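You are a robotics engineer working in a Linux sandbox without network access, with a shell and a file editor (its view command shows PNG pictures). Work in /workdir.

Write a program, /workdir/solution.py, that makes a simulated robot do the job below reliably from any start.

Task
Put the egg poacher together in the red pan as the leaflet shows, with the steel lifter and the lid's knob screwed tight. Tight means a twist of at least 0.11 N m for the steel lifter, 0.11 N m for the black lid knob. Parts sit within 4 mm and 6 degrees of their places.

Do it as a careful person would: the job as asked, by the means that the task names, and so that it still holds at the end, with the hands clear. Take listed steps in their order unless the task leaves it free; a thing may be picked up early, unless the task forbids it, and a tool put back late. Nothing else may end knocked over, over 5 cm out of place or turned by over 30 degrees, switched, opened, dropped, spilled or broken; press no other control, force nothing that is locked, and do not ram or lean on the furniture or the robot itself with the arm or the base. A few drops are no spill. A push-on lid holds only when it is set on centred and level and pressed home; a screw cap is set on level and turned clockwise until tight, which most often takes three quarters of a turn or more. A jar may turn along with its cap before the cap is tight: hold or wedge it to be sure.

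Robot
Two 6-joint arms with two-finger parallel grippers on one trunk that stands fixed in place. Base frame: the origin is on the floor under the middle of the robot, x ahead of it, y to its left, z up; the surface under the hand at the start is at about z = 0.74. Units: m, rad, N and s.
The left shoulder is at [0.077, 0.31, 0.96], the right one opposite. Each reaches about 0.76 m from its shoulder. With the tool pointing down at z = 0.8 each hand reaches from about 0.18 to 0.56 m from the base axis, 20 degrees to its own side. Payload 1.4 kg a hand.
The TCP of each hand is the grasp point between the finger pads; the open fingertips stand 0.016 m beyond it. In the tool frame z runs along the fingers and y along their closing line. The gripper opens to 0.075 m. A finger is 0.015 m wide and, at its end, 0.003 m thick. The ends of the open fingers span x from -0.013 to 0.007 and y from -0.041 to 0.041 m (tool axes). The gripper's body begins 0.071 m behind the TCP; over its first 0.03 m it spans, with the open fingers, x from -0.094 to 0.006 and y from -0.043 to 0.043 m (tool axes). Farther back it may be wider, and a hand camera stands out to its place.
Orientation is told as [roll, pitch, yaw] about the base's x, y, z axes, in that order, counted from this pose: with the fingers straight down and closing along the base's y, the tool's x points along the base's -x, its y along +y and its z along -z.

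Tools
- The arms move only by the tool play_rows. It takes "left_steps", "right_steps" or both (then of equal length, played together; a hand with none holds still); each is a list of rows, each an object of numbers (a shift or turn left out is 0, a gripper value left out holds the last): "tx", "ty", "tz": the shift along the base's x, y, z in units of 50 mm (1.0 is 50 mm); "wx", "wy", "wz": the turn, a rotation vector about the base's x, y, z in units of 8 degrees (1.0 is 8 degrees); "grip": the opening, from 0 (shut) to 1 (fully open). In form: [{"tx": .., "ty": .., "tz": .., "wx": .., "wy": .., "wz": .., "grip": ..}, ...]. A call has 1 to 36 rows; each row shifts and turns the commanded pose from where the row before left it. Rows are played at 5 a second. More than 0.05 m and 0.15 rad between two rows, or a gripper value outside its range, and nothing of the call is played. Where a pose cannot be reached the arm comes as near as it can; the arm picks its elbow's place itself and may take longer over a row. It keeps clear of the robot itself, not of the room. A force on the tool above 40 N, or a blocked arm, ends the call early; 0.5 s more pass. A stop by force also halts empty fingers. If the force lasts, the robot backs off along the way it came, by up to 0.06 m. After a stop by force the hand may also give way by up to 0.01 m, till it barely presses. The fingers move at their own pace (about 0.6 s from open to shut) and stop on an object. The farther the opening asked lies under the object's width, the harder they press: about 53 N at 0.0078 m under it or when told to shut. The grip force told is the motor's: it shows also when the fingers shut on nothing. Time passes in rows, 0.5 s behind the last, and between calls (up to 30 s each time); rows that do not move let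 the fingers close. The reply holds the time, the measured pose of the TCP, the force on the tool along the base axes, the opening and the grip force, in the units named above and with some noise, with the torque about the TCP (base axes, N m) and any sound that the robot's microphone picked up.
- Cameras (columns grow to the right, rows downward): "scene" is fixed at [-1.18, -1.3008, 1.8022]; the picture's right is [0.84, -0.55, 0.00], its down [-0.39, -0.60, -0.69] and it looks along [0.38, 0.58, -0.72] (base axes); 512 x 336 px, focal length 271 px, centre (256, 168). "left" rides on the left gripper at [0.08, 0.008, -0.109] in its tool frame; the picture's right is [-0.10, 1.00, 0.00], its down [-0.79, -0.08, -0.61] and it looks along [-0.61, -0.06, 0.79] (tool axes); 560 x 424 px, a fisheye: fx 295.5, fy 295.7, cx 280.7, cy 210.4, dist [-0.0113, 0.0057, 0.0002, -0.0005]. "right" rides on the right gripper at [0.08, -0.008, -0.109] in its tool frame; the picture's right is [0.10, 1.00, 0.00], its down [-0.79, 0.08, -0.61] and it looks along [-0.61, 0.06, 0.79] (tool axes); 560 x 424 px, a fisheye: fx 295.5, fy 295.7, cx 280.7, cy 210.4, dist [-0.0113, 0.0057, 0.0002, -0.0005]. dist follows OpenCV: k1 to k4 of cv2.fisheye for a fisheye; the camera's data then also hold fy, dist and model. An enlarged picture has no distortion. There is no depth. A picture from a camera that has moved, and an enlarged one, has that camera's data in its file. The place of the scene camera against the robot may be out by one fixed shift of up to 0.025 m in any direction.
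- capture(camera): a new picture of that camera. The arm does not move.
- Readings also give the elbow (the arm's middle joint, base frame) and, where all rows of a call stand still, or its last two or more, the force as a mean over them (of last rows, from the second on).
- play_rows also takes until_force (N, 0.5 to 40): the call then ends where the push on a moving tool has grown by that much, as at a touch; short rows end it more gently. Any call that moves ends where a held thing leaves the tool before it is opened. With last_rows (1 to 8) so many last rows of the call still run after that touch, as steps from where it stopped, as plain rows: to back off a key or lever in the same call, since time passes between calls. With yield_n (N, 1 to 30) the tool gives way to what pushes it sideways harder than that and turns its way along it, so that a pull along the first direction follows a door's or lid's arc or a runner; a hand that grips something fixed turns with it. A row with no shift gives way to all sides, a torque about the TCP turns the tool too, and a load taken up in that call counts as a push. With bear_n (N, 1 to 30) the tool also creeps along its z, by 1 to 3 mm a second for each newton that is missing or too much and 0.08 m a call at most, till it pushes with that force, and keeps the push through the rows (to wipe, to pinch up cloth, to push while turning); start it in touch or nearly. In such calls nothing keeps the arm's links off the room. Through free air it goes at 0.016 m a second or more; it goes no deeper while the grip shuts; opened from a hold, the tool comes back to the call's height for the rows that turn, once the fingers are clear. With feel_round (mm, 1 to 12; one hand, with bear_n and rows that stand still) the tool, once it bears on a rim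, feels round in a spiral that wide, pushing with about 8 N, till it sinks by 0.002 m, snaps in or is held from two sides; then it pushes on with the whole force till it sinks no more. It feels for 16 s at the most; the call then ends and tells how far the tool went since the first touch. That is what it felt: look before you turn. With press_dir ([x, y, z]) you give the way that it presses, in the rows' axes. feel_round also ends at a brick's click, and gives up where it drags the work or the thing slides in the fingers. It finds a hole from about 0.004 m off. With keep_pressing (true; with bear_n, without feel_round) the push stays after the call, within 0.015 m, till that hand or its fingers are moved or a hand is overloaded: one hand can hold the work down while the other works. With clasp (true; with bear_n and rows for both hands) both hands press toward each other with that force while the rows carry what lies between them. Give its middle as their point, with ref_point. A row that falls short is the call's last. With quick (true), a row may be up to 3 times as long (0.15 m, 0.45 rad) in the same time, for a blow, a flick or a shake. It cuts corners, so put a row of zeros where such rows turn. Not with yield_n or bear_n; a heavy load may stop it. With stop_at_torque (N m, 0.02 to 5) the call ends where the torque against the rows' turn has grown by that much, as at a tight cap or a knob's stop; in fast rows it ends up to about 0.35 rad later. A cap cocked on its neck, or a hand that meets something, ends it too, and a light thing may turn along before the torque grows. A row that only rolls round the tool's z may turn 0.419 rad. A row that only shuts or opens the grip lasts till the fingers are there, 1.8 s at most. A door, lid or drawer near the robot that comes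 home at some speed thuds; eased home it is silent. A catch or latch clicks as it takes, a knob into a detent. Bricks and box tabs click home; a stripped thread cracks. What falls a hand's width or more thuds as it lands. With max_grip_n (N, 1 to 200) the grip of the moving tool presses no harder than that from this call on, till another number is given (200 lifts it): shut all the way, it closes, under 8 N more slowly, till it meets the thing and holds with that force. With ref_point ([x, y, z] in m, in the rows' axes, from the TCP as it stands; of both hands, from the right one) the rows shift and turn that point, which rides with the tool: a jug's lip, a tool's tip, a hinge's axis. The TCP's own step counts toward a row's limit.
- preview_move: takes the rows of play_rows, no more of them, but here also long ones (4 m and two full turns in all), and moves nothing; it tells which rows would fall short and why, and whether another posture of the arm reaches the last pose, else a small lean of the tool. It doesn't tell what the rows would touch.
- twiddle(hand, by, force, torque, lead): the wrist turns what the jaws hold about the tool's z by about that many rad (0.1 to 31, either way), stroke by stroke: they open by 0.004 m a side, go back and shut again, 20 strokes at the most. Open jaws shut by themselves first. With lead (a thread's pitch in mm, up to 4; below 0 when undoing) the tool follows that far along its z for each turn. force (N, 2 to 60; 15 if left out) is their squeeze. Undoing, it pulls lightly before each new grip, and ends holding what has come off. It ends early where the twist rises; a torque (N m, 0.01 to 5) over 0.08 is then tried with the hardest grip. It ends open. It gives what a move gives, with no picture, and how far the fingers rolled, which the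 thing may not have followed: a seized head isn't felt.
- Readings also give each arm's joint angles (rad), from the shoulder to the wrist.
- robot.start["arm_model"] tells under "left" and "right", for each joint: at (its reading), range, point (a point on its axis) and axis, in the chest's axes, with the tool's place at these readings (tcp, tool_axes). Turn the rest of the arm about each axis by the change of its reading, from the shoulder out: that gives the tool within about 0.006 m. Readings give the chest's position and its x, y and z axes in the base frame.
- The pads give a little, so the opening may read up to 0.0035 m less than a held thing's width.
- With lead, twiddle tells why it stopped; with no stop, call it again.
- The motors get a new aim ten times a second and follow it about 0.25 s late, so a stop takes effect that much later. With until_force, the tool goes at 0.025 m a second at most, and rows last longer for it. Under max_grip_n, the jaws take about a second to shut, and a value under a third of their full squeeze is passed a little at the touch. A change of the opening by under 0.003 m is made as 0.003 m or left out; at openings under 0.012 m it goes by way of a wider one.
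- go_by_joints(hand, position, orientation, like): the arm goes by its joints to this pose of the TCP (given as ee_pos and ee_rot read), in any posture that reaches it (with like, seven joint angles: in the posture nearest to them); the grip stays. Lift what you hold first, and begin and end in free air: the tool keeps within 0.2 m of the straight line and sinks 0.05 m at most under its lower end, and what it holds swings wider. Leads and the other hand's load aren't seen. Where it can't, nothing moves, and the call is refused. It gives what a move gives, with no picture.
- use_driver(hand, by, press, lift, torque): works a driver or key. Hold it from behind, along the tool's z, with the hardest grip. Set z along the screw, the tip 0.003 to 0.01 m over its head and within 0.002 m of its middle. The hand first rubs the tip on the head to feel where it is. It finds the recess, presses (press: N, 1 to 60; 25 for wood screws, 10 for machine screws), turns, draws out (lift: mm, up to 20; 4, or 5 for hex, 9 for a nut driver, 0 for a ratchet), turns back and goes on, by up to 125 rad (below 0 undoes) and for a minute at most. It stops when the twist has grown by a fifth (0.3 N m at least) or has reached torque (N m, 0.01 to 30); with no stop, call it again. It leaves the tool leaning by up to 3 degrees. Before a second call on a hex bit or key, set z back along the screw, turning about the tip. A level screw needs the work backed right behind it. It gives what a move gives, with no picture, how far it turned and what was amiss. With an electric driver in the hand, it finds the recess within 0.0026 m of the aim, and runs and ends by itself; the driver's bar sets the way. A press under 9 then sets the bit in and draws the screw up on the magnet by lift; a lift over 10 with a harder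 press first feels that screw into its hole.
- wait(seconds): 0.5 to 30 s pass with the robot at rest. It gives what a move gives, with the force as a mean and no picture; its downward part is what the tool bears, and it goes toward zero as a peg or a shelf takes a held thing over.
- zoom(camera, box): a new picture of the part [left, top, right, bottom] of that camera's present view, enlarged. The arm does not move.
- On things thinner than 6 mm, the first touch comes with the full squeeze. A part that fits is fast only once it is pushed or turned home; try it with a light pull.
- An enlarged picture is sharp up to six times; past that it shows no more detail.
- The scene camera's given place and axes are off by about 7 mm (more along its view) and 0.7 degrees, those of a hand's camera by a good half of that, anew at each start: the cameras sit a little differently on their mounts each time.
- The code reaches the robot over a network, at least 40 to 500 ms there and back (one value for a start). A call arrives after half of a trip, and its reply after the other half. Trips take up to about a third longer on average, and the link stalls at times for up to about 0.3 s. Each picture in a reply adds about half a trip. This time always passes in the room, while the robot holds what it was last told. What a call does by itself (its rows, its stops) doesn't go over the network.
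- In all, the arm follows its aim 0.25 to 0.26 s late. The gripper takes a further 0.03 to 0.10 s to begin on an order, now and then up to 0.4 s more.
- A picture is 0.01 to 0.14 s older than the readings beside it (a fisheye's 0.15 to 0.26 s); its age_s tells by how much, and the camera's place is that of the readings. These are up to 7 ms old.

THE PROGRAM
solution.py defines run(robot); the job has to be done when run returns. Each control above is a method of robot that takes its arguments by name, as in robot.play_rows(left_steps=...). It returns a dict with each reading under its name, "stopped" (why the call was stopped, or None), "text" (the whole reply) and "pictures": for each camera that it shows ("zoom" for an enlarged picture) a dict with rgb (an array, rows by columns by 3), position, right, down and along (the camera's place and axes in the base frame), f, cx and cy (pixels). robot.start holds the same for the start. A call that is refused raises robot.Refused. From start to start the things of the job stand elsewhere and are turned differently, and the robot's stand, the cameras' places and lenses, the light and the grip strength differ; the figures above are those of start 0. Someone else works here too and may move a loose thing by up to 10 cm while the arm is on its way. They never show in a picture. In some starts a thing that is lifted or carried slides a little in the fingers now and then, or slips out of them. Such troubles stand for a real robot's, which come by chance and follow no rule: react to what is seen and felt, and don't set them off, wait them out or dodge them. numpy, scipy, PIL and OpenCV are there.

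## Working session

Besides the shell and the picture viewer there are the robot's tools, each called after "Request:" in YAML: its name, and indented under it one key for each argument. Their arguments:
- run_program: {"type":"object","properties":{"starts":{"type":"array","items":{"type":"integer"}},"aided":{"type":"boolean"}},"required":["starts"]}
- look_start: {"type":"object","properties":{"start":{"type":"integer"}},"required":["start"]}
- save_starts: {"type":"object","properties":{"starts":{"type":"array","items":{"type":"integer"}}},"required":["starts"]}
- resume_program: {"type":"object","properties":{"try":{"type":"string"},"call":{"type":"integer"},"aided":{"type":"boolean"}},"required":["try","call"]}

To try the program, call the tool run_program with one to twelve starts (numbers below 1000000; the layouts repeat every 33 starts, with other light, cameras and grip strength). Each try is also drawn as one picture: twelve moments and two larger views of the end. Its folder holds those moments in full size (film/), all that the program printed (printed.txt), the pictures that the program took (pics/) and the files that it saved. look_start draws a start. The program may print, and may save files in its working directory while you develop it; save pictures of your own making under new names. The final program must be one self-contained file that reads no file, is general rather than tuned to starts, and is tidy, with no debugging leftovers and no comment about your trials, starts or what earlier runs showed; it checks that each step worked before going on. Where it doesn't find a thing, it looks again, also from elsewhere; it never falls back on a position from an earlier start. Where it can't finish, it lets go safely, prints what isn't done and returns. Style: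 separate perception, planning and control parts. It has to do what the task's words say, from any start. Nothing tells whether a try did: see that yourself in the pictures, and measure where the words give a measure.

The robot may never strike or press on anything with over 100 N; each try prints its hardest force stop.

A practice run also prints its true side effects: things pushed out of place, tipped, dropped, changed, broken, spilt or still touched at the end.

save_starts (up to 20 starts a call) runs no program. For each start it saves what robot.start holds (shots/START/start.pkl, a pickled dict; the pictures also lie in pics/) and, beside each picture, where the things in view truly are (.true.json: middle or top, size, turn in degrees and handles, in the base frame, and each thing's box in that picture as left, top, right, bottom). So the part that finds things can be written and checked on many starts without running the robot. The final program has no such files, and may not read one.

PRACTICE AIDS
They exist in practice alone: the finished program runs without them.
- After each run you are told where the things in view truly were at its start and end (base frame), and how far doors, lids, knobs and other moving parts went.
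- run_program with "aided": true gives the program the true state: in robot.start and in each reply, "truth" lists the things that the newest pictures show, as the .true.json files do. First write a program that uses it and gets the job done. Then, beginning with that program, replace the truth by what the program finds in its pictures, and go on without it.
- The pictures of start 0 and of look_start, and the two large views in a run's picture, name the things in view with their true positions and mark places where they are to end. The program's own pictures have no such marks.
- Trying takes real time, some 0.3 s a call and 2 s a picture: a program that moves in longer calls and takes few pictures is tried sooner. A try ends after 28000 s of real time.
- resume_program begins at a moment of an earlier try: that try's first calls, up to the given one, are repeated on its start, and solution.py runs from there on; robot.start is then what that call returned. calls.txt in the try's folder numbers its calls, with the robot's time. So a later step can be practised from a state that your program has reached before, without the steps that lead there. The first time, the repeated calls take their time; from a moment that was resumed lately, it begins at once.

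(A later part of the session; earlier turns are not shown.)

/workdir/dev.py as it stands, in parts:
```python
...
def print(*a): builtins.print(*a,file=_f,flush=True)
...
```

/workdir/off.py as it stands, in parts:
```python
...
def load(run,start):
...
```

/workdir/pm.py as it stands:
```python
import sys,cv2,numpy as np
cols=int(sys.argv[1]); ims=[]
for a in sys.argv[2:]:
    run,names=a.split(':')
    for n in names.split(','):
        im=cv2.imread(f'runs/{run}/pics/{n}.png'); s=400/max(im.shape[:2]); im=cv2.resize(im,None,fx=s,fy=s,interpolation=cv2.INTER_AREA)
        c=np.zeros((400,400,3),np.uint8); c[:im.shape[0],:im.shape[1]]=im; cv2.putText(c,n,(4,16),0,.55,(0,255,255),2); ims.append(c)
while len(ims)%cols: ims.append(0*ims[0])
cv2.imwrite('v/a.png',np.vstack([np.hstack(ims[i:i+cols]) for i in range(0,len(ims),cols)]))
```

```bash
cd /workdir; cat src/g_control.py; cat src/e_world.py
```

```text
# ======================================================================================
# Control
# ======================================================================================

ROW_KEYS = ("tx", "ty", "tz", "wx", "wy", "wz")
ROW_UNITS = np.repeat([0.05, 8 * DEG], 3)
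ROWS_IN_A_CALL = 36
LEAST_ELBOW = 0.55  # the arm is stretched no farther for fine work


class Hand:
    """One arm with its gripper and camera, told where the tool is truly to go."""

    def __init__(self, robot, side):
        self.robot, self.side, self.reply = robot, side, robot.start
        picture = robot.start["pictures"][side]
        self.model = ArmModel(side, inverse(self.read_pose) @ given_pose(picture))
        self.lens = View(picture, self.model, self.opening)
        self.push = 0.0  # the upward force that the arm is set to exert

    def reading(self, name):
        return np.array(self.reply[f"{self.side}_{name}"], float)

    @property
    def read_pose(self):
        turn = Rotation.from_euler("xyz", self.reading("ee_rot")).as_rotvec()
        return shift(self.reading("ee_pos")) @ rotate(turn) @ TOOL_DOWN

    @property
    def q(self):
        return joints_for(self.side, self.read_pose)

    @property
    def pose(self):
        return self.model.tool(self.q)

    @property
    def opening(self):
        return float(self.reading("grip_width"))

    @property
    def force(self):
        """The force on the tool beyond the one that it is set to bear."""
        return self.reading("ft_force") + self.push * Z

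    def ask(self, control, **arguments):
        try:
            return control(**arguments)
        except self.robot.Refused as refusal:
            raise Mishap(f"the robot refused a call: {refusal}") from refusal

    def play(self, rows, **options):
        """Plays rows; False if the torque asked for ended them. Any other early end is a mishap."""
        self.reply = self.ask(self.robot.play_rows, **{f"{self.side}_steps": rows}, **options)
        stopped = self.reply["stopped"]
        if stopped:
            self.push = 0.0
        if stopped and not ("stop_at_torque" in options and "torque grew" in stopped):
            raise Mishap(stopped)
        return not stopped

    def step(self, steps, opening=None, rest=1, **options):
        """Takes steps of the pose, a row for each, and rests for some rows."""
        rows = [dict(zip(ROW_KEYS, row)) for row in (np.reshape(steps, (-1, 6)) / ROW_UNITS).tolist()] + [{}] * rest
        if opening is not None:
            rows[0] = dict(rows[0], grip=opening / FULL_OPENING)
        return all(self.play(rows[k:k + ROWS_IN_A_CALL], **options) for k in range(0, len(rows), ROWS_IN_A_CALL))

    def _aims(self, q, push):
        return forward(self.side, q + give(self.side, q, push * Z))

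    def follow(self, path, pace=0.04, **options):
        """Goes along a finely divided path of joint angles, easing in and out; pace is the longest row."""
        aims = self._aims(path, self.push)
        steps = difference(aims[1:], aims[:-1])
        effort = np.maximum(length(steps[:, :3]) / pace, length(steps[:, 3:]) / min(0.13, 8 * pace))
        progress = np.r_[0, np.cumsum(effort + 1e-9)]
        count = int(progress[-1]) + 3
        speeds = np.minimum(np.minimum(np.arange(count), np.arange(count)[::-1]) + 1, 3)
        marks = np.r_[0, np.cumsum(speeds)] / speeds.sum() * progress[-1]
        aims = self._aims(np.stack([np.interp(marks, progress, joint) for joint in path.T], -1), self.push)
        return self.step(difference(aims[1:], aims[:-1]), **options)

    def glide(self, pose, pace=0.008, **options):
        """Goes to a pose in a straight line, or as near as the arm easily reaches."""
        line = nudged(self.pose, np.linspace(0, difference(pose, self.pose), 20))
        self.follow(np.r_[[self.q], self.model.nearest_joints(line[1:], LEAST_ELBOW)], pace, **options)

    def reaches(self, pose):
        """Whether gliding to a pose gets the tool there, or all but."""
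        nearest = self.model.tool(self.model.nearest_joints(pose, LEAST_ELBOW))
        return length(place_of(nearest) - place_of(pose)) < 2 * MM

    def settle(self, pose, within=0.5 * MM):
        """Makes up for friction and sag till the tool rests at the pose, or bears on something."""
        for _ in range(8):
            miss = difference(pose, self.pose)
            level, height, turn = length(miss[:2]) > within, abs(miss[2]) > 2 * within, length(miss[3:]) > 0.6 * DEG
            if not (level or height or turn) or length(self.force) > 4.5:
                break
            self.step([np.clip(miss * np.repeat([level, height, turn], [2, 1, 3]), -0.02, 0.02)])

    def approach(self, poses, within=0.5 * MM):
        """Goes from pose to pose, and comes to rest exactly at each; False if something holds it up."""
        for pose in poses:
            self.glide(pose)
            self.settle(pose, within)
            if self.pose[2, 3] - pose[2, 3] > 4 * MM and self.force[2] > 4.5:
                return False
        return True

    def withdraw(self, pose):
        """Goes up to a pose from where it presses on something, though the soft arm has to unbend first."""
        for _ in range(4):
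            self.glide(pose, rest=2)
            if pose[2, 3] - self.pose[2, 3] < 4 * MM:
                break

    def drag(self, pose):
        """Goes to a pose against friction, and takes the strain off the soft arm there."""
        lag = np.zeros(6)
        for _ in range(3):
            self.glide(pose, pace=0.004, rest=2)
            lag += difference(pose, self.pose)
        self.step([-lag / 3] * 3, rest=2)

    def touch_down(self, pose):
        """Lowers what is held to a pose and leaves its weight there; returns how far above the pose it rests."""
        self.glide(pose, pace=0.003)
        self.bear(-1.5)
        height = self.pose[2, 3] - pose[2, 3]
        self.bear(0.0)
        return height

    def bear(self, push):
        """Sets the soft arm to exert a purely upward force: to carry a weight or, below zero, to press."""
        change = difference(self._aims(self.q, push), self._aims(self.q, self.push))
        count = int(abs(push - self.push) / 3) + 1
        if push != self.push:
            self.push = push
            self.step([change / count] * count)

    def open_to(self, opening):
        self.play([{"grip": min(1.0, opening / FULL_OPENING)}])

    def squeeze(self, force):
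        self.play([{"grip": 0.0}, {}, {}], max_grip_n=force)

    def would_show(self, pose, centre, radius):
        """Whether the camera has the whole of a ball in sight with the tool at a pose."""
        points = centre + radius * np.r_[circle(around(8)), [Z, -Z]]
        return self.lens.sees(transform(self.lens.tool @ inverse(pose), points)).all()

    def capture(self):
        reply = self.ask(self.robot.capture, camera=self.side)
        return View(reply["pictures"][self.side], self.model, self.opening)

    def zoom_on(self, centre, radius):
        """An enlarged picture of a ball."""
        camera = self.pose @ self.model.mount
        size = np.array(self.lens.rgb.shape[1::-1])
        half = np.clip(self.lens.f * radius / length(centre - place_of(camera)), 47, size[1] // 2)
        middle = np.clip(self.lens.project(centre, camera), half, size - half)
        box = [int(edge) for edge in np.r_[middle - half, middle + half]]
        reply = self.ask(self.robot.zoom, camera=self.side, box=box)
        return View(reply["pictures"]["zoom"], self.model, self.opening)


# ---- What is known of the table ------------------------------------------------------

# Scores of a fit: enough for a thing that is only passed, for one that is where it was expected, and for any.
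GLIMPSED, SEEN_WELL, SURE = 0.35, 0.45, 0.6

# How far a thing may be from its expected pose: along x, y and z, and turned about them.
ROUGHLY = np.repeat([5 * MM, 6 * DEG], 3)
AT_REST = np.array([3 * MM, 3 * MM, 1.2 * MM, 1 * DEG, 1 * DEG, 3 * DEG])
HELD = np.repeat([1 * MM, 1.5 * DEG], 3)


@dataclass(eq=False)
class Thing:
    shape: Shape
    pose: np.ndarray = None  # None while it isn't found
    former: np.ndarray = None  # where it was before it got lost
    candidates: list = field(default_factory=list)  # poses that need a closer look
    suspect: bool = False  # whether a close look has failed to show it at its pose

    @property
    def centre(self):
        return self.shape.centre(self.pose)


def shadow(points, margin=0.0):
    """The cells of the map under a convex body."""
    mask = np.zeros(MAP.shape[:2], np.uint8)
    cv2.fillConvexPoly(mask, cv2.convexHull(np.int32(np.stack(map_cells(points)[::-1], -1))), 1)
    return dilate(mask > 0, 1 + 2 * int(margin / MAP_STEP))


def piled(heights, points):
    """A map of heights with some points added."""
    heights = heights.copy()
    np.maximum.at(heights, map_cells(points), points[:, 2])
    return heights


def cloud_of(thing):
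    return transform(thing.pose, thing.shape.cloud)


def spun_like(shape, pose, reference):
    """Among the poses at which a thing looks the same, the one nearest to a reference."""
    turn = yaw_of(inverse(pose) @ reference)
    return pose @ spin(Z, turn - wrap(turn, shape.period) if shape.period else turn)


class World:
    """The things of the job and the ground that they lie on."""

    def __init__(self):
        self.pan, self.leaflet, self.plate, self.lid, self.knob, self.lifter = (
            Thing(shape) for shape in (PAN, LEAFLET, PLATE, LID, KNOB, LIFTER))
        self.boards, self.cups = [Thing(BOARD) for _ in range(2)], [Thing(CUP) for _ in range(4)]
        self.things = [self.pan, self.leaflet, *self.boards, self.plate, self.lid, *self.cups, self.knob, self.lifter]
        self.assembly = {self.pan: np.eye(4)}  # what is put together so far, with its pose in the pan's frame
        self.table = self.cloth = self.rack = np.zeros(MAP.shape[:2], bool)

    def known(self, *but):
        return [t for t in self.things if t.pose is not None and t.shape is not BOARD and t not in but]

    def loose(self, *but):
        """The things that may be moved, each by itself."""
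        return [t for t in self.things if t.shape not in (BOARD, LEAFLET) and t not in but
                and (t is self.pan or t not in self.assembly)]

    def on_pan(self, thing):
        """Whether a loose thing lies in the pan or on top of it."""
        return length((cloud_of(thing) - self.pan.centre)[:, :2]).min() < 75 * MM

    def mount(self, thing, pose):
        self.assembly[thing], thing.pose = inverse(self.pan.pose) @ pose, pose

    def lose(self, thing, former):
        thing.former = former
        for member in self.assembly if thing is self.pan else [thing]:
            member.pose = None

    def move(self, thing, pose):
        """Notes a thing's pose. What is put together moves as one, but the plate may turn in the pan."""
        if thing not in self.assembly:
            thing.pose = pose
            return
        pan = levelled(pose) if thing is self.pan else shift(place_of(pose) - place_of(thing.pose)) @ self.pan.pose
        turn = spin(Z, yaw_of(pose) - yaw_of(thing.pose) if thing is self.plate else 0.0)
        for member, local in self.assembly.items():
            self.assembly[member] = local if member is self.pan else turn @ local
            member.pose = pan @ self.assembly[member]

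    def ground(self):
        """The height of the table and the boards, over the map."""
        ground = np.full(MAP.shape[:2], TABLE_Z, np.float32)
        for board in self.boards:
            if board.pose is not None:
                ground[shadow(cloud_of(board))] = TABLE_Z + 10 * MM
        return ground

    def heights(self, *but):
        """The height of everything but some things, over the map."""
        heights = self.ground() + 9 * MM * self.rack + 45 * MM * self.cloth
        return functools.reduce(piled, map(cloud_of, self.known(*but)), heights)

    def looks(self, thing, views):
        """The shape that a thing shows in some views.

        The rims of the cups that are in count as part of the plate. So they do of the pan,
        in place of its handles, unless both of those are in sight to tell how it is turned.
        """
        rims = [Lathe(CUP_RIM, 5, inverse(thing.pose) @ cup.pose) for cup in self.cups
                if cup in self.assembly and thing in (self.pan, self.plate)]
        if thing is self.pan and not any(view.sees(transform(thing.pose, HANDLES)).all() for view in views):
            return Shape(PAN.name, PAN.solids[:1] + rims)
        return Shape(PLATE.name, PLATE.solids + rims) if rims and thing is self.plate else thing.shape

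    def fit(self, thing, views, spread, pose=None):
        """The thing's pose near where it is expected, and the score of that."""
        limit = np.minimum(spread, np.repeat([1, 2 * spread[0] / thing.shape.radius], 3))
        reaches, pose = np.geomspace(2.4 * spread[0], 1.5 * MM, 3), thing.pose if pose is None else pose
        return fit(self.looks(thing, views), pose, views, limit, self.known(thing), reaches)

    def grounded(self, shape, pose, eye):
        """The pose of a screw, whose distance is hard to see, slid along the line of sight onto the ground.

        One that lies well above the ground stays there, as it may lie on something else.
        """
        points, ray, ground = transform(pose, shape.cloud), shape.centre(pose) - eye, self.ground()
        gap, surely = ((points[:, 2] - level[map_cells(points)]).min()
                       for level in (ground, cv2.erode(ground, np.ones((7, 7)))))
        gap = gap if abs(gap) < 8 * MM else min(surely, 0)
        return shift(-ray / ray[2] * gap) @ pose if shape in SCREWS else pose

    def measure(self, thing, view, spread):
        """A thing's pose in one picture and its score: the expected pose refined, unless another is clearly better."""
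        shape, others = self.looks(thing, [view]), self.known(thing)
        expected = self.grounded(thing.shape, thing.pose, view.eye) if spread is AT_REST else thing.pose
        fits = [self.fit(thing, [view], spread, expected)]
        if shape in SCREWS and fits[0][1] < SURE + 0.1:  # shadows and gleams beside its edges mislead a coarse search
            starts = shift(lattice((0, 3, -3), (0, 3, -3), [0]) * MM) @ expected
            fits += [fit(shape, start, [view], spread, others, (2.5 * MM, 1.5 * MM)) for start in starts]
        pose, score = max(fits, key=lambda entry: entry[1])
        limit = 0 if spread is HELD else np.pi if thing.shape is CUP else 45 * DEG
        guesses = [best_spin(shape, expected, [view], others, limit)]
        if spread is HELD and score < SURE:
            guesses = slide_guesses(thing.shape, thing.pose, view.tool)
        other, rival = best_fit(shape, guesses, [view], others, limit)
        if rival > score + 0.03 + 8 / (len(shape.outline(pose, view.eye)[0]) + 1):
            other = spun_like(thing.shape, other, thing.pose)
            return self.grounded(thing.shape, other, view.eye) if spread is AT_REST else other, rival
        return pose, score

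    def map_all(self, views):
        """Finds the table's top by its wood, cloth by its red checks, and all things."""
        wood = erode(pooled(views, TABLE_Z, wooden) > 0.45, 7)
        labels, _ = ndimage.label(wood)
        sizes = np.bincount(labels.ravel())[labels]
        self.table = shadow(MAP[wood & (sizes * MAP_STEP ** 2 > 0.012)])
        for thing in self.things[:2]:
            self.search(thing, views)
        red = pooled(views, TABLE_Z + 0.015, reddish, self.known()) > 0.2
        for thing in self.things[2:6]:
            self.search(thing, views)
        self.cloth = dilate(red, 29) & self.table
        for thing in self.things[:6]:
            if thing.pose is not None:
                self.cloth &= ~shadow(cloud_of(thing), 0.04 * (thing in self.things[:2]))
        for thing in self.things[6:]:
            self.search(thing, views)
        if self.plate.pose is not None:
            self.rack = shadow(cloud_of(self.plate))

    def free_for(self, shape):
        """The cells of the map at which the middle of a thing may lie."""
        free = dilate(self.table, 31) & ~self.cloth
        for other in self.things:
            if other.pose is not None and (other.shape is not BOARD or shape is BOARD):
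                free &= ~shadow(cloud_of(other), 0.1 * (shape is BOARD))
        return free

    def discount(self, thing, views):
        """Takes the edges of all other things out of some views, with the shadows inside the loose cups."""
        others = [other for other in self.things if other.pose is not None and other is not thing]
        for view in views:
            view.discount([other for other in others if apart(other.pose, view.pose) < 0.3 + other.shape.radius])
            for cup in others:
                if cup.shape is CUP and thing.shape in SCREWS and cup not in self.assembly:
                    view.hide(view.edges, transform(cup.pose, CUP.sparse))

    def guesses(self, thing, views):
        """Rough poses at which a thing may lie, in groups by their spot, and how much each spot stands out."""
        shape, free, grounds = thing.shape, self.free_for(thing.shape), TABLE_Z + np.array([0, 10, 20]) * MM
        traces = {PAN: (RIM, grounds[:1], [0], free),
                  LEAFLET: (0, grounds[:1], np.arange(-30, 30, 1.5) * DEG, erode(self.table, 61)),
                  BOARD: (10 * MM, grounds[:1], np.arange(-45, 45, 2) * DEG, free),
                  PLATE: (PLATE_TOP, grounds, np.arange(0, 90, 10) * DEG, free),
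                  LID: (10 * MM, grounds[:2], [0], free)}
        if thing.former is not None:
            yield [thing.former], 1
            self.discount(thing, views)
        if shape in traces:
            yield trace_guesses(shape, views, *traces[shape]), 1
        else:
            feature, count, area = (yellowish, 2, None) if shape is CUP else (busyness, 9, self.table & ~self.cloth)
            response = blur(pooled(views, TABLE_Z + shape.middle[2] + 2 * MM, feature, self.known(), area), 4) * free
            for i, j in peaks(response, count, 0.04):
                spot = MAP[i, j] + TABLE_Z * Z
                showing = views_of(shape, shape.resting(spot, np.eye(4)), views, self.known())
                yield spot_guesses(shape, spot, showing), response[i, j] / response.max()
        if thing.former is not None and thing is not self.pan:
            spot, showing = shape.centre(thing.former), views_of(shape, thing.former, views, (), count=8)
            if shape is CUP and self.plate in self.assembly:
                yield self.plate.pose @ CUP_SEATS, 1
            for group in fall_guesses(shape, np.r_[spot[:2], TABLE_Z + 0.03], self.heights(self.leaflet), showing):
                yield group, 1

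    def search(self, thing, views):
        """Looks for a thing where it was and all over the table; unless it is sure, the candidates are kept."""
        found = []
        for guesses, weight in self.guesses(thing, views):
            pose, score = best_fit(thing.shape, guesses, views, self.known())
            found += [(score + 0.2 * weight, pose)] * int(score > 0.18)
            if score > SURE + 0.1:
                break
        sure = SURE + (0.3 if thing.shape is CUP and thing.former is not None else 0.15)  # a fallen cup leans anyhow
        thing.candidates = [] if any(merit > sure for merit, _ in found) else best_of(found, 9)
        for pose in best_of(found, 1):
            keeps_turn = thing is self.pan and thing.former is not None
            self.move(thing, spun_like(PAN, pose, thing.former) if keeps_turn else pose)
        return max([merit for merit, _ in found], default=0)

    def refind(self, thing, view):
        """Finds how a part lies that is about where it was thought, from an enlarged picture."""
        shape, guesses = thing.shape, [thing.pose]
        if shape.large:
            guesses += list(shift(np.outer([-0.01, 0.01], unit(thing.centre - view.eye))) @ thing.pose)
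        elif self.fit(thing, [view], ROUGHLY)[1] < SURE + (0.15 if shape is CUP else 0.06):
            level = cloud_of(thing)[:, 2].min() - 5 * MM
            spot = np.r_[thing.centre[:2], level if level > TABLE_Z + 10 * MM else TABLE_Z]
            self.discount(thing, [view])
            guesses += spot_guesses(shape, spot, [view])
        pose, score = best_fit(shape, guesses, [view], self.known(thing))
        if score < SURE and (shape is CUP or shape in SCREWS and self.on_pan(thing)):
            other, rival = best_fit(shape, lean_guesses(shape, thing.centre), [view], self.known(thing))
            if rival > SURE:
                pose, score = other, rival
            elif shape is CUP:
                return 0  # a cup that is there shows clearly
        if score >= SEEN_WELL:
            self.move(thing, spun_like(shape, pose, thing.pose))
            self.move(thing, self.measure(thing, view, AT_REST)[0])
        return score if has_room(shape, thing.pose, self.known(thing)) else 0

    def update(self, views, *but):
        """Checks that the loose things are where they were, and looks for those that aren't."""
        missing, doubtful = [thing for thing in self.loose(*but) if thing.pose is None], []
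        for thing in missing:
            self.search(thing, views)
        for thing in self.loose(*but, *missing):
            showing = views_of(thing.shape, thing.pose, views, self.known(thing))
            pose, score = self.fit(thing, showing, ROUGHLY)
            if score > SURE:
                self.move(thing, pose)
            elif len(showing) > 1 or thing.suspect:
                doubtful.append(thing)
            thing.suspect = False
        for thing in doubtful:
            self.lose(thing, thing.pose)
        for thing in self.loose(*but):
            if thing in doubtful or doubtful and thing.pose is None:
                self.search(thing, views)

    def doubted(self, view, *but):
        """The loose things near the hand that a view ought to show, but doesn't."""
        doubted = []
        for thing in self.loose(*but):
            if thing.pose is not None and apart(thing.pose, view.tool) < 0.13 + thing.shape.radius:
                points, _ = thing.shape.outline(thing.pose, view.eye)
                hidden = [other.shape.hides(other.pose, points, view.eye) for other in self.known(thing)]
                if (view.sees(points) & ~np.any(hidden, 0)).mean() > 0.6 and self.fit(thing, [view], ROUGHLY)[1] < 0.4:
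                    doubted.append(thing)
        return doubted
```

```bash
cd /workdir; for s in 181 182; do echo == $s; awk '{print}' runs/052_start$s/calls.txt | grep -v "play_rows$\|capture$\|zoom$" | head -20; ls runs/052_start$s/pics | head -8; ls runs/052_start$s/film; done; python3 - <<'E'
import re
for s,(a,b) in {181:(900,1200),182:(280,1200)}.items():
    L=[l.split() for l in open(f'runs/052_start{s}/calls.txt')]
    print(s,' '.join(f"{l[0]}:{float(l[1]):.0f}{l[3][0]}" for l in L if a<float(l[1])<b))
E
```

```text
== 181
000_left.json
000_left.png
000_right.json
000_right.png
000_scene.json
000_scene.png
004_right.json
004_right.png
00_0s.png
01_52s.png
02_130s.png
03_210s.png
04_350s.png
05_537s.png
06_742s.png
07_963s.png
08_1189s.png
09_1480s.png
10_1848s.png
11_2221s.png
== 182
000_left.json
000_left.png
000_right.json
000_right.png
000_scene.json
000_scene.png
003_right.json
003_right.png
00_0s.png
01_54s.png
02_136s.png
03_194s.png
04_316s.png
05_520s.png
06_802s.png
07_1102s.png
08_1362s.png
09_1638s.png
10_2024s.png
11_2417s.png
181 571:900z 572:904p 573:904z 574:904z 575:906p 576:907p 577:908p 578:909p 579:910p 580:910p 581:912p 582:913p 583:914p 584:916p 585:917p 586:918p 587:920p 588:920p 589:922p 590:924p 591:926p 592:926z 593:940p 594:940c 595:940z 596:942p 597:942z 598:944p 599:945p 600:946p 601:947p 602:948p 603:949p 604:950p 605:951p 606:952p 607:953p 608:954p 609:955p 610:956p 611:957p 612:958p 613:960p 614:961p 615:963p 616:965p 617:965z 618:969p 619:969c 620:970z 621:970z 622:972p 623:973p 624:974p 625:974z 626:974z 627:976p 628:977p 629:978p 630:980p 631:980p 632:981p 633:982p 634:983p 635:984p 636:985p 637:986p 638:987p 639:989p 640:990p 641:991p 642:992p 643:993p 644:994p 645:994p 646:996p 647:996p 648:998p 649:999p 650:1000p 651:1001p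 652:1003p 653:1003z 654:1004z 655:1014p 656:1014c 657:1014z 658:1017p 659:1017z 660:1019p 661:1020p 662:1020p 663:1022p 664:1022p 665:1023p 666:1025p 667:1026p 668:1027p 669:1028p 670:1029p 671:1030p 672:1031p 673:1032p 674:1033p 675:1034p 676:1035p 677:1036p 678:1037p 679:1039p 680:1041p 681:1042z 682:1047p 683:1047c 684:1047z 685:1049z 686:1051p 687:1053p 688:1058p 689:1060p 690:1060c 691:1062p 692:1062c 693:1066p 694:1066c 695:1069p 696:1069c 697:1072p 698:1072c 699:1076p 700:1076c 701:1078p 702:1078c 703:1081p 704:1081c 705:1085p 706:1085c 707:1088p 708:1088c 709:1090p 710:1106p 711:1106z 712:1112p 713:1122p 714:1128p 715:1130p 716:1130p 717:1131p 718:1134p 719:1139p 720:1142p 721:1142c 722:1144p 723:1144c 724:1147p 725:1147c 726:1151p 727:1151c 728:1154p 729:1154c 730:1157p 731:1157c 732:1160p 733:1160c 734:1163p 735:1163c 736:1167p 737:1167c 738:1170p 739:1170c 740:1172p 741:1174p 742:1174c 743:1177p 744:1177c 745:1180p 746:1181c 747:1185p 748:1185c 749:1189p 750:1189c 751:1193p 752:1193c 753:1195p 754:1195c 755:1198p 756:1198c
182 180:281p 181:281c 182:285p 183:285c 184:287p 185:288c 186:290p 187:292p 188:292c 189:295p 190:295c 191:298p 192:299c 193:303p 194:303c 195:307p 196:307c 197:311p 198:311c 199:313p 200:314c 201:316p 202:317c 203:320p 204:321c 205:323p 206:323c 207:326p 208:359p 209:359z 210:367p 211:367c 212:367z 213:370p 214:370z 215:372p 216:373p 217:374p 218:375p 219:376p 220:377p 221:378p 222:379p 223:380p 224:382p 225:383p 226:384p 227:385p 228:386p 229:387p 230:388p 231:390p 232:390z 233:395p 234:395c 235:396z 236:397p 237:398p 238:399p 239:400p 240:402p 241:403p 242:404p 243:405p 244:406p 245:407p 246:408p 247:409p 248:410p 249:411p 250:412p 251:413p 252:414p 253:415p 254:416p 255:417p 256:420p 257:423p 258:423c 259:423z 260:429p 261:429z 262:431p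 263:432p 264:433p 265:434p 266:436p 267:437p 268:438p 269:439p 270:440p 271:441p 272:442p 273:443p 274:444p 275:446p 276:446z 277:452p 278:452c 279:452z 280:454p 281:455p 282:456p 283:457p 284:458p 285:459p 286:460p 287:461p 288:462p 289:463p 290:464p 291:465p 292:466p 293:467p 294:469p 295:470p 296:471p 297:472p 298:473p 299:474p 300:475p 301:477p 302:482p 303:482c 304:482z 305:487p 306:487z 307:488p 308:490p 309:491p 310:492p 311:493p 312:494p 313:495p 314:496p 315:497p 316:499p 317:500p 318:501p 319:502p 320:504p 321:504z 322:507p 323:508p 324:509p 325:511p 326:515p 327:517p 328:517c 329:520p 330:520c 331:523p 332:523c 333:527p 334:527c 335:531p 336:531c 337:534p 338:534c 339:537p 340:537c 341:540p 342:540c 343:544p 344:544c 345:547p 346:547c 347:550p 348:552p 349:552c 350:554p 351:555c 352:558p 353:558c 354:561p 355:561c 356:564p 357:564c 358:568p 359:568c 360:571p 361:571c 362:574p 363:574c 364:578p 365:578c 366:581p 367:581c 368:584p 369:617p 370:617z 371:623p 372:623z 373:628p 374:628z 375:637p 376:637c 377:637z 378:641p 379:641z 380:643p 381:644p 382:645p 383:646p 384:647p 385:648p 386:650p 387:651p 388:652p 389:653p 390:654p 391:654p 392:656p 393:657p 394:659p 395:662p 396:662z 397:668p 398:668c 399:668z 400:670p 401:671p 402:672p 403:673p 404:674p 405:675p 406:676p 407:677p 408:679p 409:680p 410:681p 411:682p 412:683p 413:684p 414:686p 415:695p 416:695c 417:695z 418:700p 419:700z 420:702p 421:703p 422:705p 423:706p 424:706p 425:708p 426:708p 427:710p 428:710p 429:711p 430:712p 431:714p 432:715p 433:716p 434:718p 435:718z 436:722p 437:722c 438:722z 439:723z 440:725p 441:726p 442:727p 443:728p 444:729p 445:730p 446:731p 447:732p 448:733p 449:733z 450:733z 451:735p 452:736p 453:737p 454:738p 455:739p 456:740p 457:741p 458:742p 459:743p 460:745p 461:746p 462:746p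 463:748p 464:749p 465:750p 466:751p 467:752p 468:753p 469:754p 470:755p 471:756p 472:757p 473:758p 474:759p 475:760p 476:762p 477:762z 478:762z 479:764p 480:766p 481:772p 482:774p 483:774c 484:777p 485:777c 486:780p 487:780c 488:784p 489:784c 490:787p 491:787c 492:790p 493:790c 494:793p 495:793c 496:796p 497:796c 498:800p 499:800c 500:802p 501:802c 502:805p 503:825p 504:825z 505:835p 506:840p 507:840c 508:840z 509:841z 510:842p 511:845p 512:853p 513:858p 514:859p 515:860p 516:860p 517:863p 518:866p 519:868p 520:868c 521:871p 522:871c 523:875p 524:875c 525:878p 526:878c 527:882p 528:882c 529:885p 530:886c 531:888p 532:888c 533:891p 534:891c 535:895p 536:895c 537:898p 538:898c 539:900p 540:902p 541:902c 542:905p 543:905c 544:908p 545:908c 546:911p 547:911c 548:914p 549:914c 550:918p 551:918c 552:921p 553:921c 554:924p 555:924c 556:928p 557:928c 558:931p 559:931c 560:933p 561:966p 562:966z 563:970p 564:970z 565:975p 566:976z 567:980p 568:980z 569:985p 570:985z 571:990p 572:990c 573:991z 574:995p 575:995z 576:997p 577:997p 578:1000p 579:1003p 580:1005p 581:1005c 582:1008p 583:1008c 584:1011p 585:1011c 586:1015p 587:1015c 588:1018p 589:1018c 590:1022p 591:1022c 592:1025p 593:1025c 594:1028p 595:1028c 596:1031p 597:1031c 598:1034p 599:1034c 600:1036p 601:1038p 602:1039c 603:1041p 604:1041c 605:1044p 606:1045c 607:1048p 608:1048c 609:1051p 610:1051c 611:1055p 612:1055c 613:1057p 614:1057c 615:1060p 616:1060c 617:1064p 618:1064c 619:1066p 620:1066c 621:1069p 622:1102p 623:1102z 624:1107p 625:1107z 626:1111p 627:1112z 628:1116p 629:1116z 630:1120p 631:1120z 632:1125p 633:1125z 634:1130p 635:1130z 636:1134p 637:1134z 638:1140p 639:1144p 640:1144z 641:1150p 642:1150z 643:1160p 644:1163p 645:1163c 646:1163z 647:1168p 648:1168z 649:1170p 650:1170p 651:1172p 652:1172p 653:1174p 654:1175p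 655:1177p 656:1178p 657:1180p 658:1182p 659:1182z 660:1185p 661:1186p 662:1187p 663:1190p 664:1193p 665:1195p 666:1195c 667:1198p 668:1198c
```

```bash
cd /workdir; cat runs/052_start181/pics/004_right.json | head -c 900; echo; ls runs/052_start181/pics/*.png | xargs -n1 basename | sed 's/.png//' | tr '\n' ' ' | head -c 3000; echo; ls runs/052_start182/pics/*.png | xargs -n1 basename | sed 's/.png//' | tr '\n' ' ' | head -c 3500; cat runs/052_start181/printed.txt | head -5
```

```text
{"position": [0.2653, -0.4712, 1.0774], "right": [0.2503, 0.9678, -0.0263], "down": [0.6542, -0.1491, 0.7415], "along": [0.7136, -0.2027, -0.6705], "f": 295.5, "cx": 280.7, "cy": 210.4, "fy": 295.7, "dist": [-0.0113, 0.0057, 0.0002, -0.0005], "model": "fisheye", "age_s": 0.23}
000_left 000_right 000_scene 004_right 006_right 009_right 011_right 014_right 016_right 019_right 021_right 024_right 026_right 030_left 032_left 035_left 037_left 040_left 042_left 045_left 047_left 050_left 052_left 057_zoom 059_zoom 062_left 063_zoom 065_zoom 090_zoom 093_left 094_zoom 095_zoom 1001_left 1003_left 1005_left 1007_left 1009_left 1011_left 1013_left 1015_left 1018_zoom 101_zoom 1020_zoom 1027_right 1029_right 102_zoom 1031_right 1033_right 1035_right 1037_right 1039_right 1041_right 1043_right 1045_right 1048_left 1050_left 1052_left 1054_left 1056_left 1058_left 1060_left 1062_left 1064_left 1066_left 1070_zoom 1076_right 1078_right 1080_right 1082_right 1084_right 1086_right 1088_right 1090_right 1092_right 1094_right 1097_left 1099_left 1101_left 1103_left 1105_left 1107_left 1109_left 1111_left 1113_left 1115_left 1119_zoom 1125_right 1127_right 1129_right 1131_right 1133_right 1135_right 1137_right 1139_right 1141_right 1143_right 1146_left 1148_left 1150_left 1152_left 1154_left 1156_left 1158_left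 1160_left 1162_left 1164_left 1168_zoom 1174_right 1176_right 1178_right 1180_right 1182_right 1184_right 1186_right 1188_right 1190_right 1192_right 1195_left 1197_left 1199_left 1201_left 1203_left 1205_left 1207_left 1209_left 1211_left 1213_left 1217_zoom 1219_zoom 127_zoom 130_left 131_zoom 133_zoom 155_zoom 163_right 166_right 168_right 170_right 172_right 175_right 177_right 179_right 181_right 184_right 187_left 189_left 191_left 194_left 196_left 198_left 200_left 202_left 205_left 207_left 211_zoom 213_zoom 215_left 216_zoom 218_zoom 242_zoom 244_left 245_zoom 270_left 271_zoom 273_zoom 289_zoom 291_left 292_zoom 321_left 322_zoom 324_zoom 340_zoom 342_left 343_zoom 363_left 364_zoom 366_zoom 390_zoom 392_left 393_zoom 394_zoom 402_zoom 403_zoom 432_zoom 433_zoom 435_left 436_zoom 437_zoom 442_zoom 443_zoom 463_zoom 464_zoom 466_zoom 467_zoom 499_zoom 525_zoom 550_zoom 572_zoom 600_zoom 617_zoom 618_zoom 620_zoom 622_zoom 623_zoom 642_zoom 644_left 645_zoom 647_zoom 668_zoom 670_left 671_zoom 672_zoom 676_zoom 677_zoom 704_zoom 705_zoom 708_left 709_zoom 711_zoom 733_zoom 735_left 736_zoom 737_zoom 742_right 744_right 746_right 749_right 751_right 753_right 755_right 757_right 759_right 761_right 764_zoom 775_right 777_right 779_right 781_right 783_right 785_right 787_right 789_right 791_right 793_right 796_left 798_left 800_left 802_left 805_left 807_left 809_left 811_left 813_left 815_left 818_zoom 820_zoom 827_right 829_right 831_right 833_right 835_right 837_right 839_right 841_right 843_right 845_right 848_left 850_left 852_left 854_left 856_left 858_left 860_left 862_left 865_left 867_left 870_zoom 876_right 878_right 880_right 882_right 885_right 887_right 889_right 891_right 893_right 895_right 898_left 900_left 902_left 904_left 906_left 908_left 910_left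 912_left 914_left 916_left 920_zoom 926_right 928_right 930_right 932_right 934_right 936_right 938_right 940_right 942_right 944_right 947_left 949_left 951
000_left 000_right 000_scene 003_right 006_right 008_right 011_right 013_right 016_right 018_right 021_right 023_right 026_right 029_left 032_left 034_left 037_left 039_left 042_left 044_left 047_left 049_left 052_left 056_zoom 058_left 059_zoom 062_zoom 082_zoom 084_left 085_zoom 086_zoom 098_zoom 099_zoom 1001_right 1003_right 1005_right 1007_right 1009_right 1011_right 1013_right 1016_right 1018_right 1020_right 1023_left 1025_left 1027_left 1029_left 1031_left 1033_left 1035_left 1037_left 1039_left 1041_left 1044_zoom 1046_zoom 1048_zoom 1051_zoom 1055_zoom 1058_zoom 1061_zoom 1063_zoom 1066_zoom 1069_zoom 1075_right 1077_right 1079_right 1081_right 1083_right 1085_right 1087_right 1089_right 1091_right 1093_right 1096_left 1098_left 1100_left 1102_left 1104_left 1106_left 1109_left 1111_left 1113_left 1115_left 1118_zoom 1120_zoom 1122_zoom 1124_zoom 1127_zoom 1130_zoom 1132_zoom 1135_zoom 1138_zoom 1145_right 1147_right 1149_right 1151_right 1153_right 1155_right 1157_right 1159_right 1161_right 1163_right 1166_left 1168_left 1170_left 1172_left 1174_left 1176_left 1178_left 1180_left 1182_left 1184_left 1187_zoom 1189_zoom 1191_zoom 1193_zoom 1196_zoom 1198_zoom 1200_zoom 1203_zoom 1205_zoom 1208_zoom 131_zoom 134_left 135_zoom 137_zoom 152_zoom 155_left 156_zoom 158_left 159_zoom 185_left 186_zoom 193_right 195_right 198_right 200_right 202_right 204_right 206_right 209_right 211_right 213_right 216_left 218_left 221_left 223_left 225_left 227_left 229_left 232_left 234_left 236_left 240_zoom 242_left 243_zoom 245_zoom 264_zoom 266_left 267_zoom 292_left 293_zoom 295_zoom 311_zoom 313_left 314_zoom 339_left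 340_zoom 342_zoom 358_zoom 365_right 368_right 370_right 372_right 374_right 376_right 378_right 380_right 382_right 384_right 388_left 390_left 392_left 394_left 396_left 398_left 400_left 402_left 404_left 407_left 411_zoom 413_zoom 415_zoom 417_left 418_zoom 420_zoom 438_zoom 440_left 441_zoom 459_left 460_zoom 462_zoom 478_zoom 481_left 482_zoom 483_zoom 493_zoom 494_zoom 522_zoom 523_zoom 528_right 530_right 532_right 534_right 536_right 538_right 540_right 542_right 544_right 547_right 550_zoom 553_left 554_zoom 555_zoom 567_right 569_right 571_right 573_right 575_right 577_right 579_right 582_right 584_right 586_right 589_left 591_left 593_left 595_left 597_left 599_left 601_left 603_left 605_left 607_left 611_zoom 613_zoom 615_zoom 617_zoom 619_zoom 621_left 622_zoom 624_zoom 630_right 632_right 634_right 636_right 639_right 641_right 643_right 645_right 647_right 649_right 652_left 654_left 656_left 658_left 660_left 662_left 664_left 666_left 668_left 670_left 674_zoom 676_zoom 678_zoom 680_zoom 682_zoom 684_zoom 686_zoom 688_zoom 691_zoom 693_zoom 697_left 698_zoom 700_zoom 711_zoom 718_right 720_right 722_right 724_right 726_right 728_right 730_right 732_right 734_right 737_right 740_left 742_left 744_left 746_left 748_left 750_left 752_left 754_left 756_left 758_left 762_zoom 764_zoom 766_zoom 768_zoom 770_zoom 772_zoom 775_zoom 778_zoom 781_zoom 783_zoom 790_right 792_right 794_right 796_right 798_right 800_right 802_right 804_right 806_right 808_right 811_left 813_left 815_left 817_left 819_left 821_left 823_left 825_left 827_left 829_left 833_zoom 835_zoom 837_zoom 839_zoom 841_zoom 844_zoom 846_zoom 849_zoom 852_zoom 858_right 861_right 863_right 865_right 867_right 869_right 871_right 873_right 875_right 877_right 880_left 882_left 884_left 886_left 888_left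 890_left 892_left 894_left 896_left 898_left 902_Mishap: stopped in row 18 (left hand): the held thing left the tool; the commanded pose is now the measured one.
Mishap: there is no place for the cup as it is held.
Mishap: there is no place for the cup as it is held.
Mishap: the cup isn't to be seen.
Mishap: the cup isn't to be seen.
```

```bash
cd /workdir; python3 pm.py 4 052_start181:644_left,668_zoom,670_left,671_zoom,704_zoom,708_left,709_zoom,711_zoom,733_zoom,735_left,736_zoom,737_zoom,764_zoom,818_zoom,820_zoom,870_zoom; cp v/a.png v/a181.png; python3 pm.py 4 052_start182:152_zoom,186_zoom,240_zoom,264_zoom,267_zoom,311_zoom,339_left,340_zoom,358_zoom,411_zoom,418_zoom,438_zoom,459_left,478_zoom,494_zoom,522_zoom; cp v/a.png v/a182.png
python3 - <<'E'
import json
for s,ns in {181:'644_left 668_zoom 670_left 671_zoom 672_zoom 704_zoom 708_left 709_zoom 711_zoom 733_zoom 735_left 736_zoom 737_zoom 764_zoom 818_zoom',182:'459_left 478_zoom 494_zoom 522_zoom 523_zoom 550_zoom 553_left 554_zoom 555_zoom 611_zoom 621_left 624_zoom'}.items():
    for n in ns.split():
        d=json.load(open(f'runs/052_start{s}/pics/{n}.json')); print(s,n,d['position'],d['along'])
E
```

```text
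181 644_left [0.4467, 0.1088, 1.0128] [-0.323, -0.4814, -0.8148]
181 668_zoom [0.4481, 0.1031, 0.9391] [-0.3382, -0.4611, -0.8203]
181 670_left [0.4296, 0.3082, 0.9698] [0.3195, -0.4424, -0.838]
181 671_zoom [0.4296, 0.3082, 0.9698] [0.3196, -0.4424, -0.8379]
181 672_zoom [0.4296, 0.3082, 0.9698] [0.3196, -0.4424, -0.8379]
181 704_zoom [0.4284, 0.31, 0.9526] [0.3245, -0.4468, -0.8337]
181 708_left [0.2637, -0.0019, 0.9894] [0.3072, -0.627, -0.7158]
181 709_zoom [0.2637, -0.0019, 0.9894] [0.3072, -0.627, -0.7158]
181 711_zoom [0.2536, -0.0121, 0.9257] [0.3173, -0.625, -0.7132]
181 733_zoom [0.2537, -0.0095, 0.9197] [0.3096, -0.6119, -0.7278]
181 735_left [0.4101, 0.0896, 0.9921] [0.537, 0.2952, -0.7903]
181 736_zoom [0.4102, 0.0896, 0.9919] [0.5375, 0.2961, -0.7896]
181 737_zoom [0.4109, 0.0897, 0.9905] [0.541, 0.3029, -0.7845]
181 764_zoom [0.169, 0.1107, 0.9712] [0.4059, 0.896, -0.1803]
181 818_zoom [0.2956, 0.3813, 0.9773] [0.2626, 0.1484, -0.9534]
182 459_left [0.4181, 0.3508, 0.9691] [0.6592, -0.4126, -0.6287]
182 478_zoom [0.3656, 0.298, 0.8595] [0.8563, 0.0052, -0.5164]
182 494_zoom [0.4492, 0.17, 0.8964] [0.7953, -0.3731, -0.4779]
182 522_zoom [0.4496, 0.1706, 0.9048] [0.7904, -0.3654, -0.4917]
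182 523_zoom [0.4496, 0.1706, 0.9048] [0.7904, -0.3655, -0.4917]
182 550_zoom [0.2834, 0.0819, 0.9234] [0.2424, 0.9377, -0.2488]
182 553_left [0.4469, 0.1748, 0.9115] [0.8045, -0.3417, -0.4858]
182 554_zoom [0.4469, 0.1748, 0.9115] [0.8046, -0.3417, -0.4857]
182 555_zoom [0.4469, 0.1748, 0.9115] [0.8046, -0.3417, -0.4857]
182 611_zoom [0.2831, 0.3819, 0.9516] [0.5882, 0.0634, -0.8063]
182 621_left [0.3546, 0.6, 0.9178] [0.3653, 0.8558, -0.3663]
182 624_zoom [0.2845, 0.6388, 0.8357] [0.8332, 0.5033, -0.2288]
```

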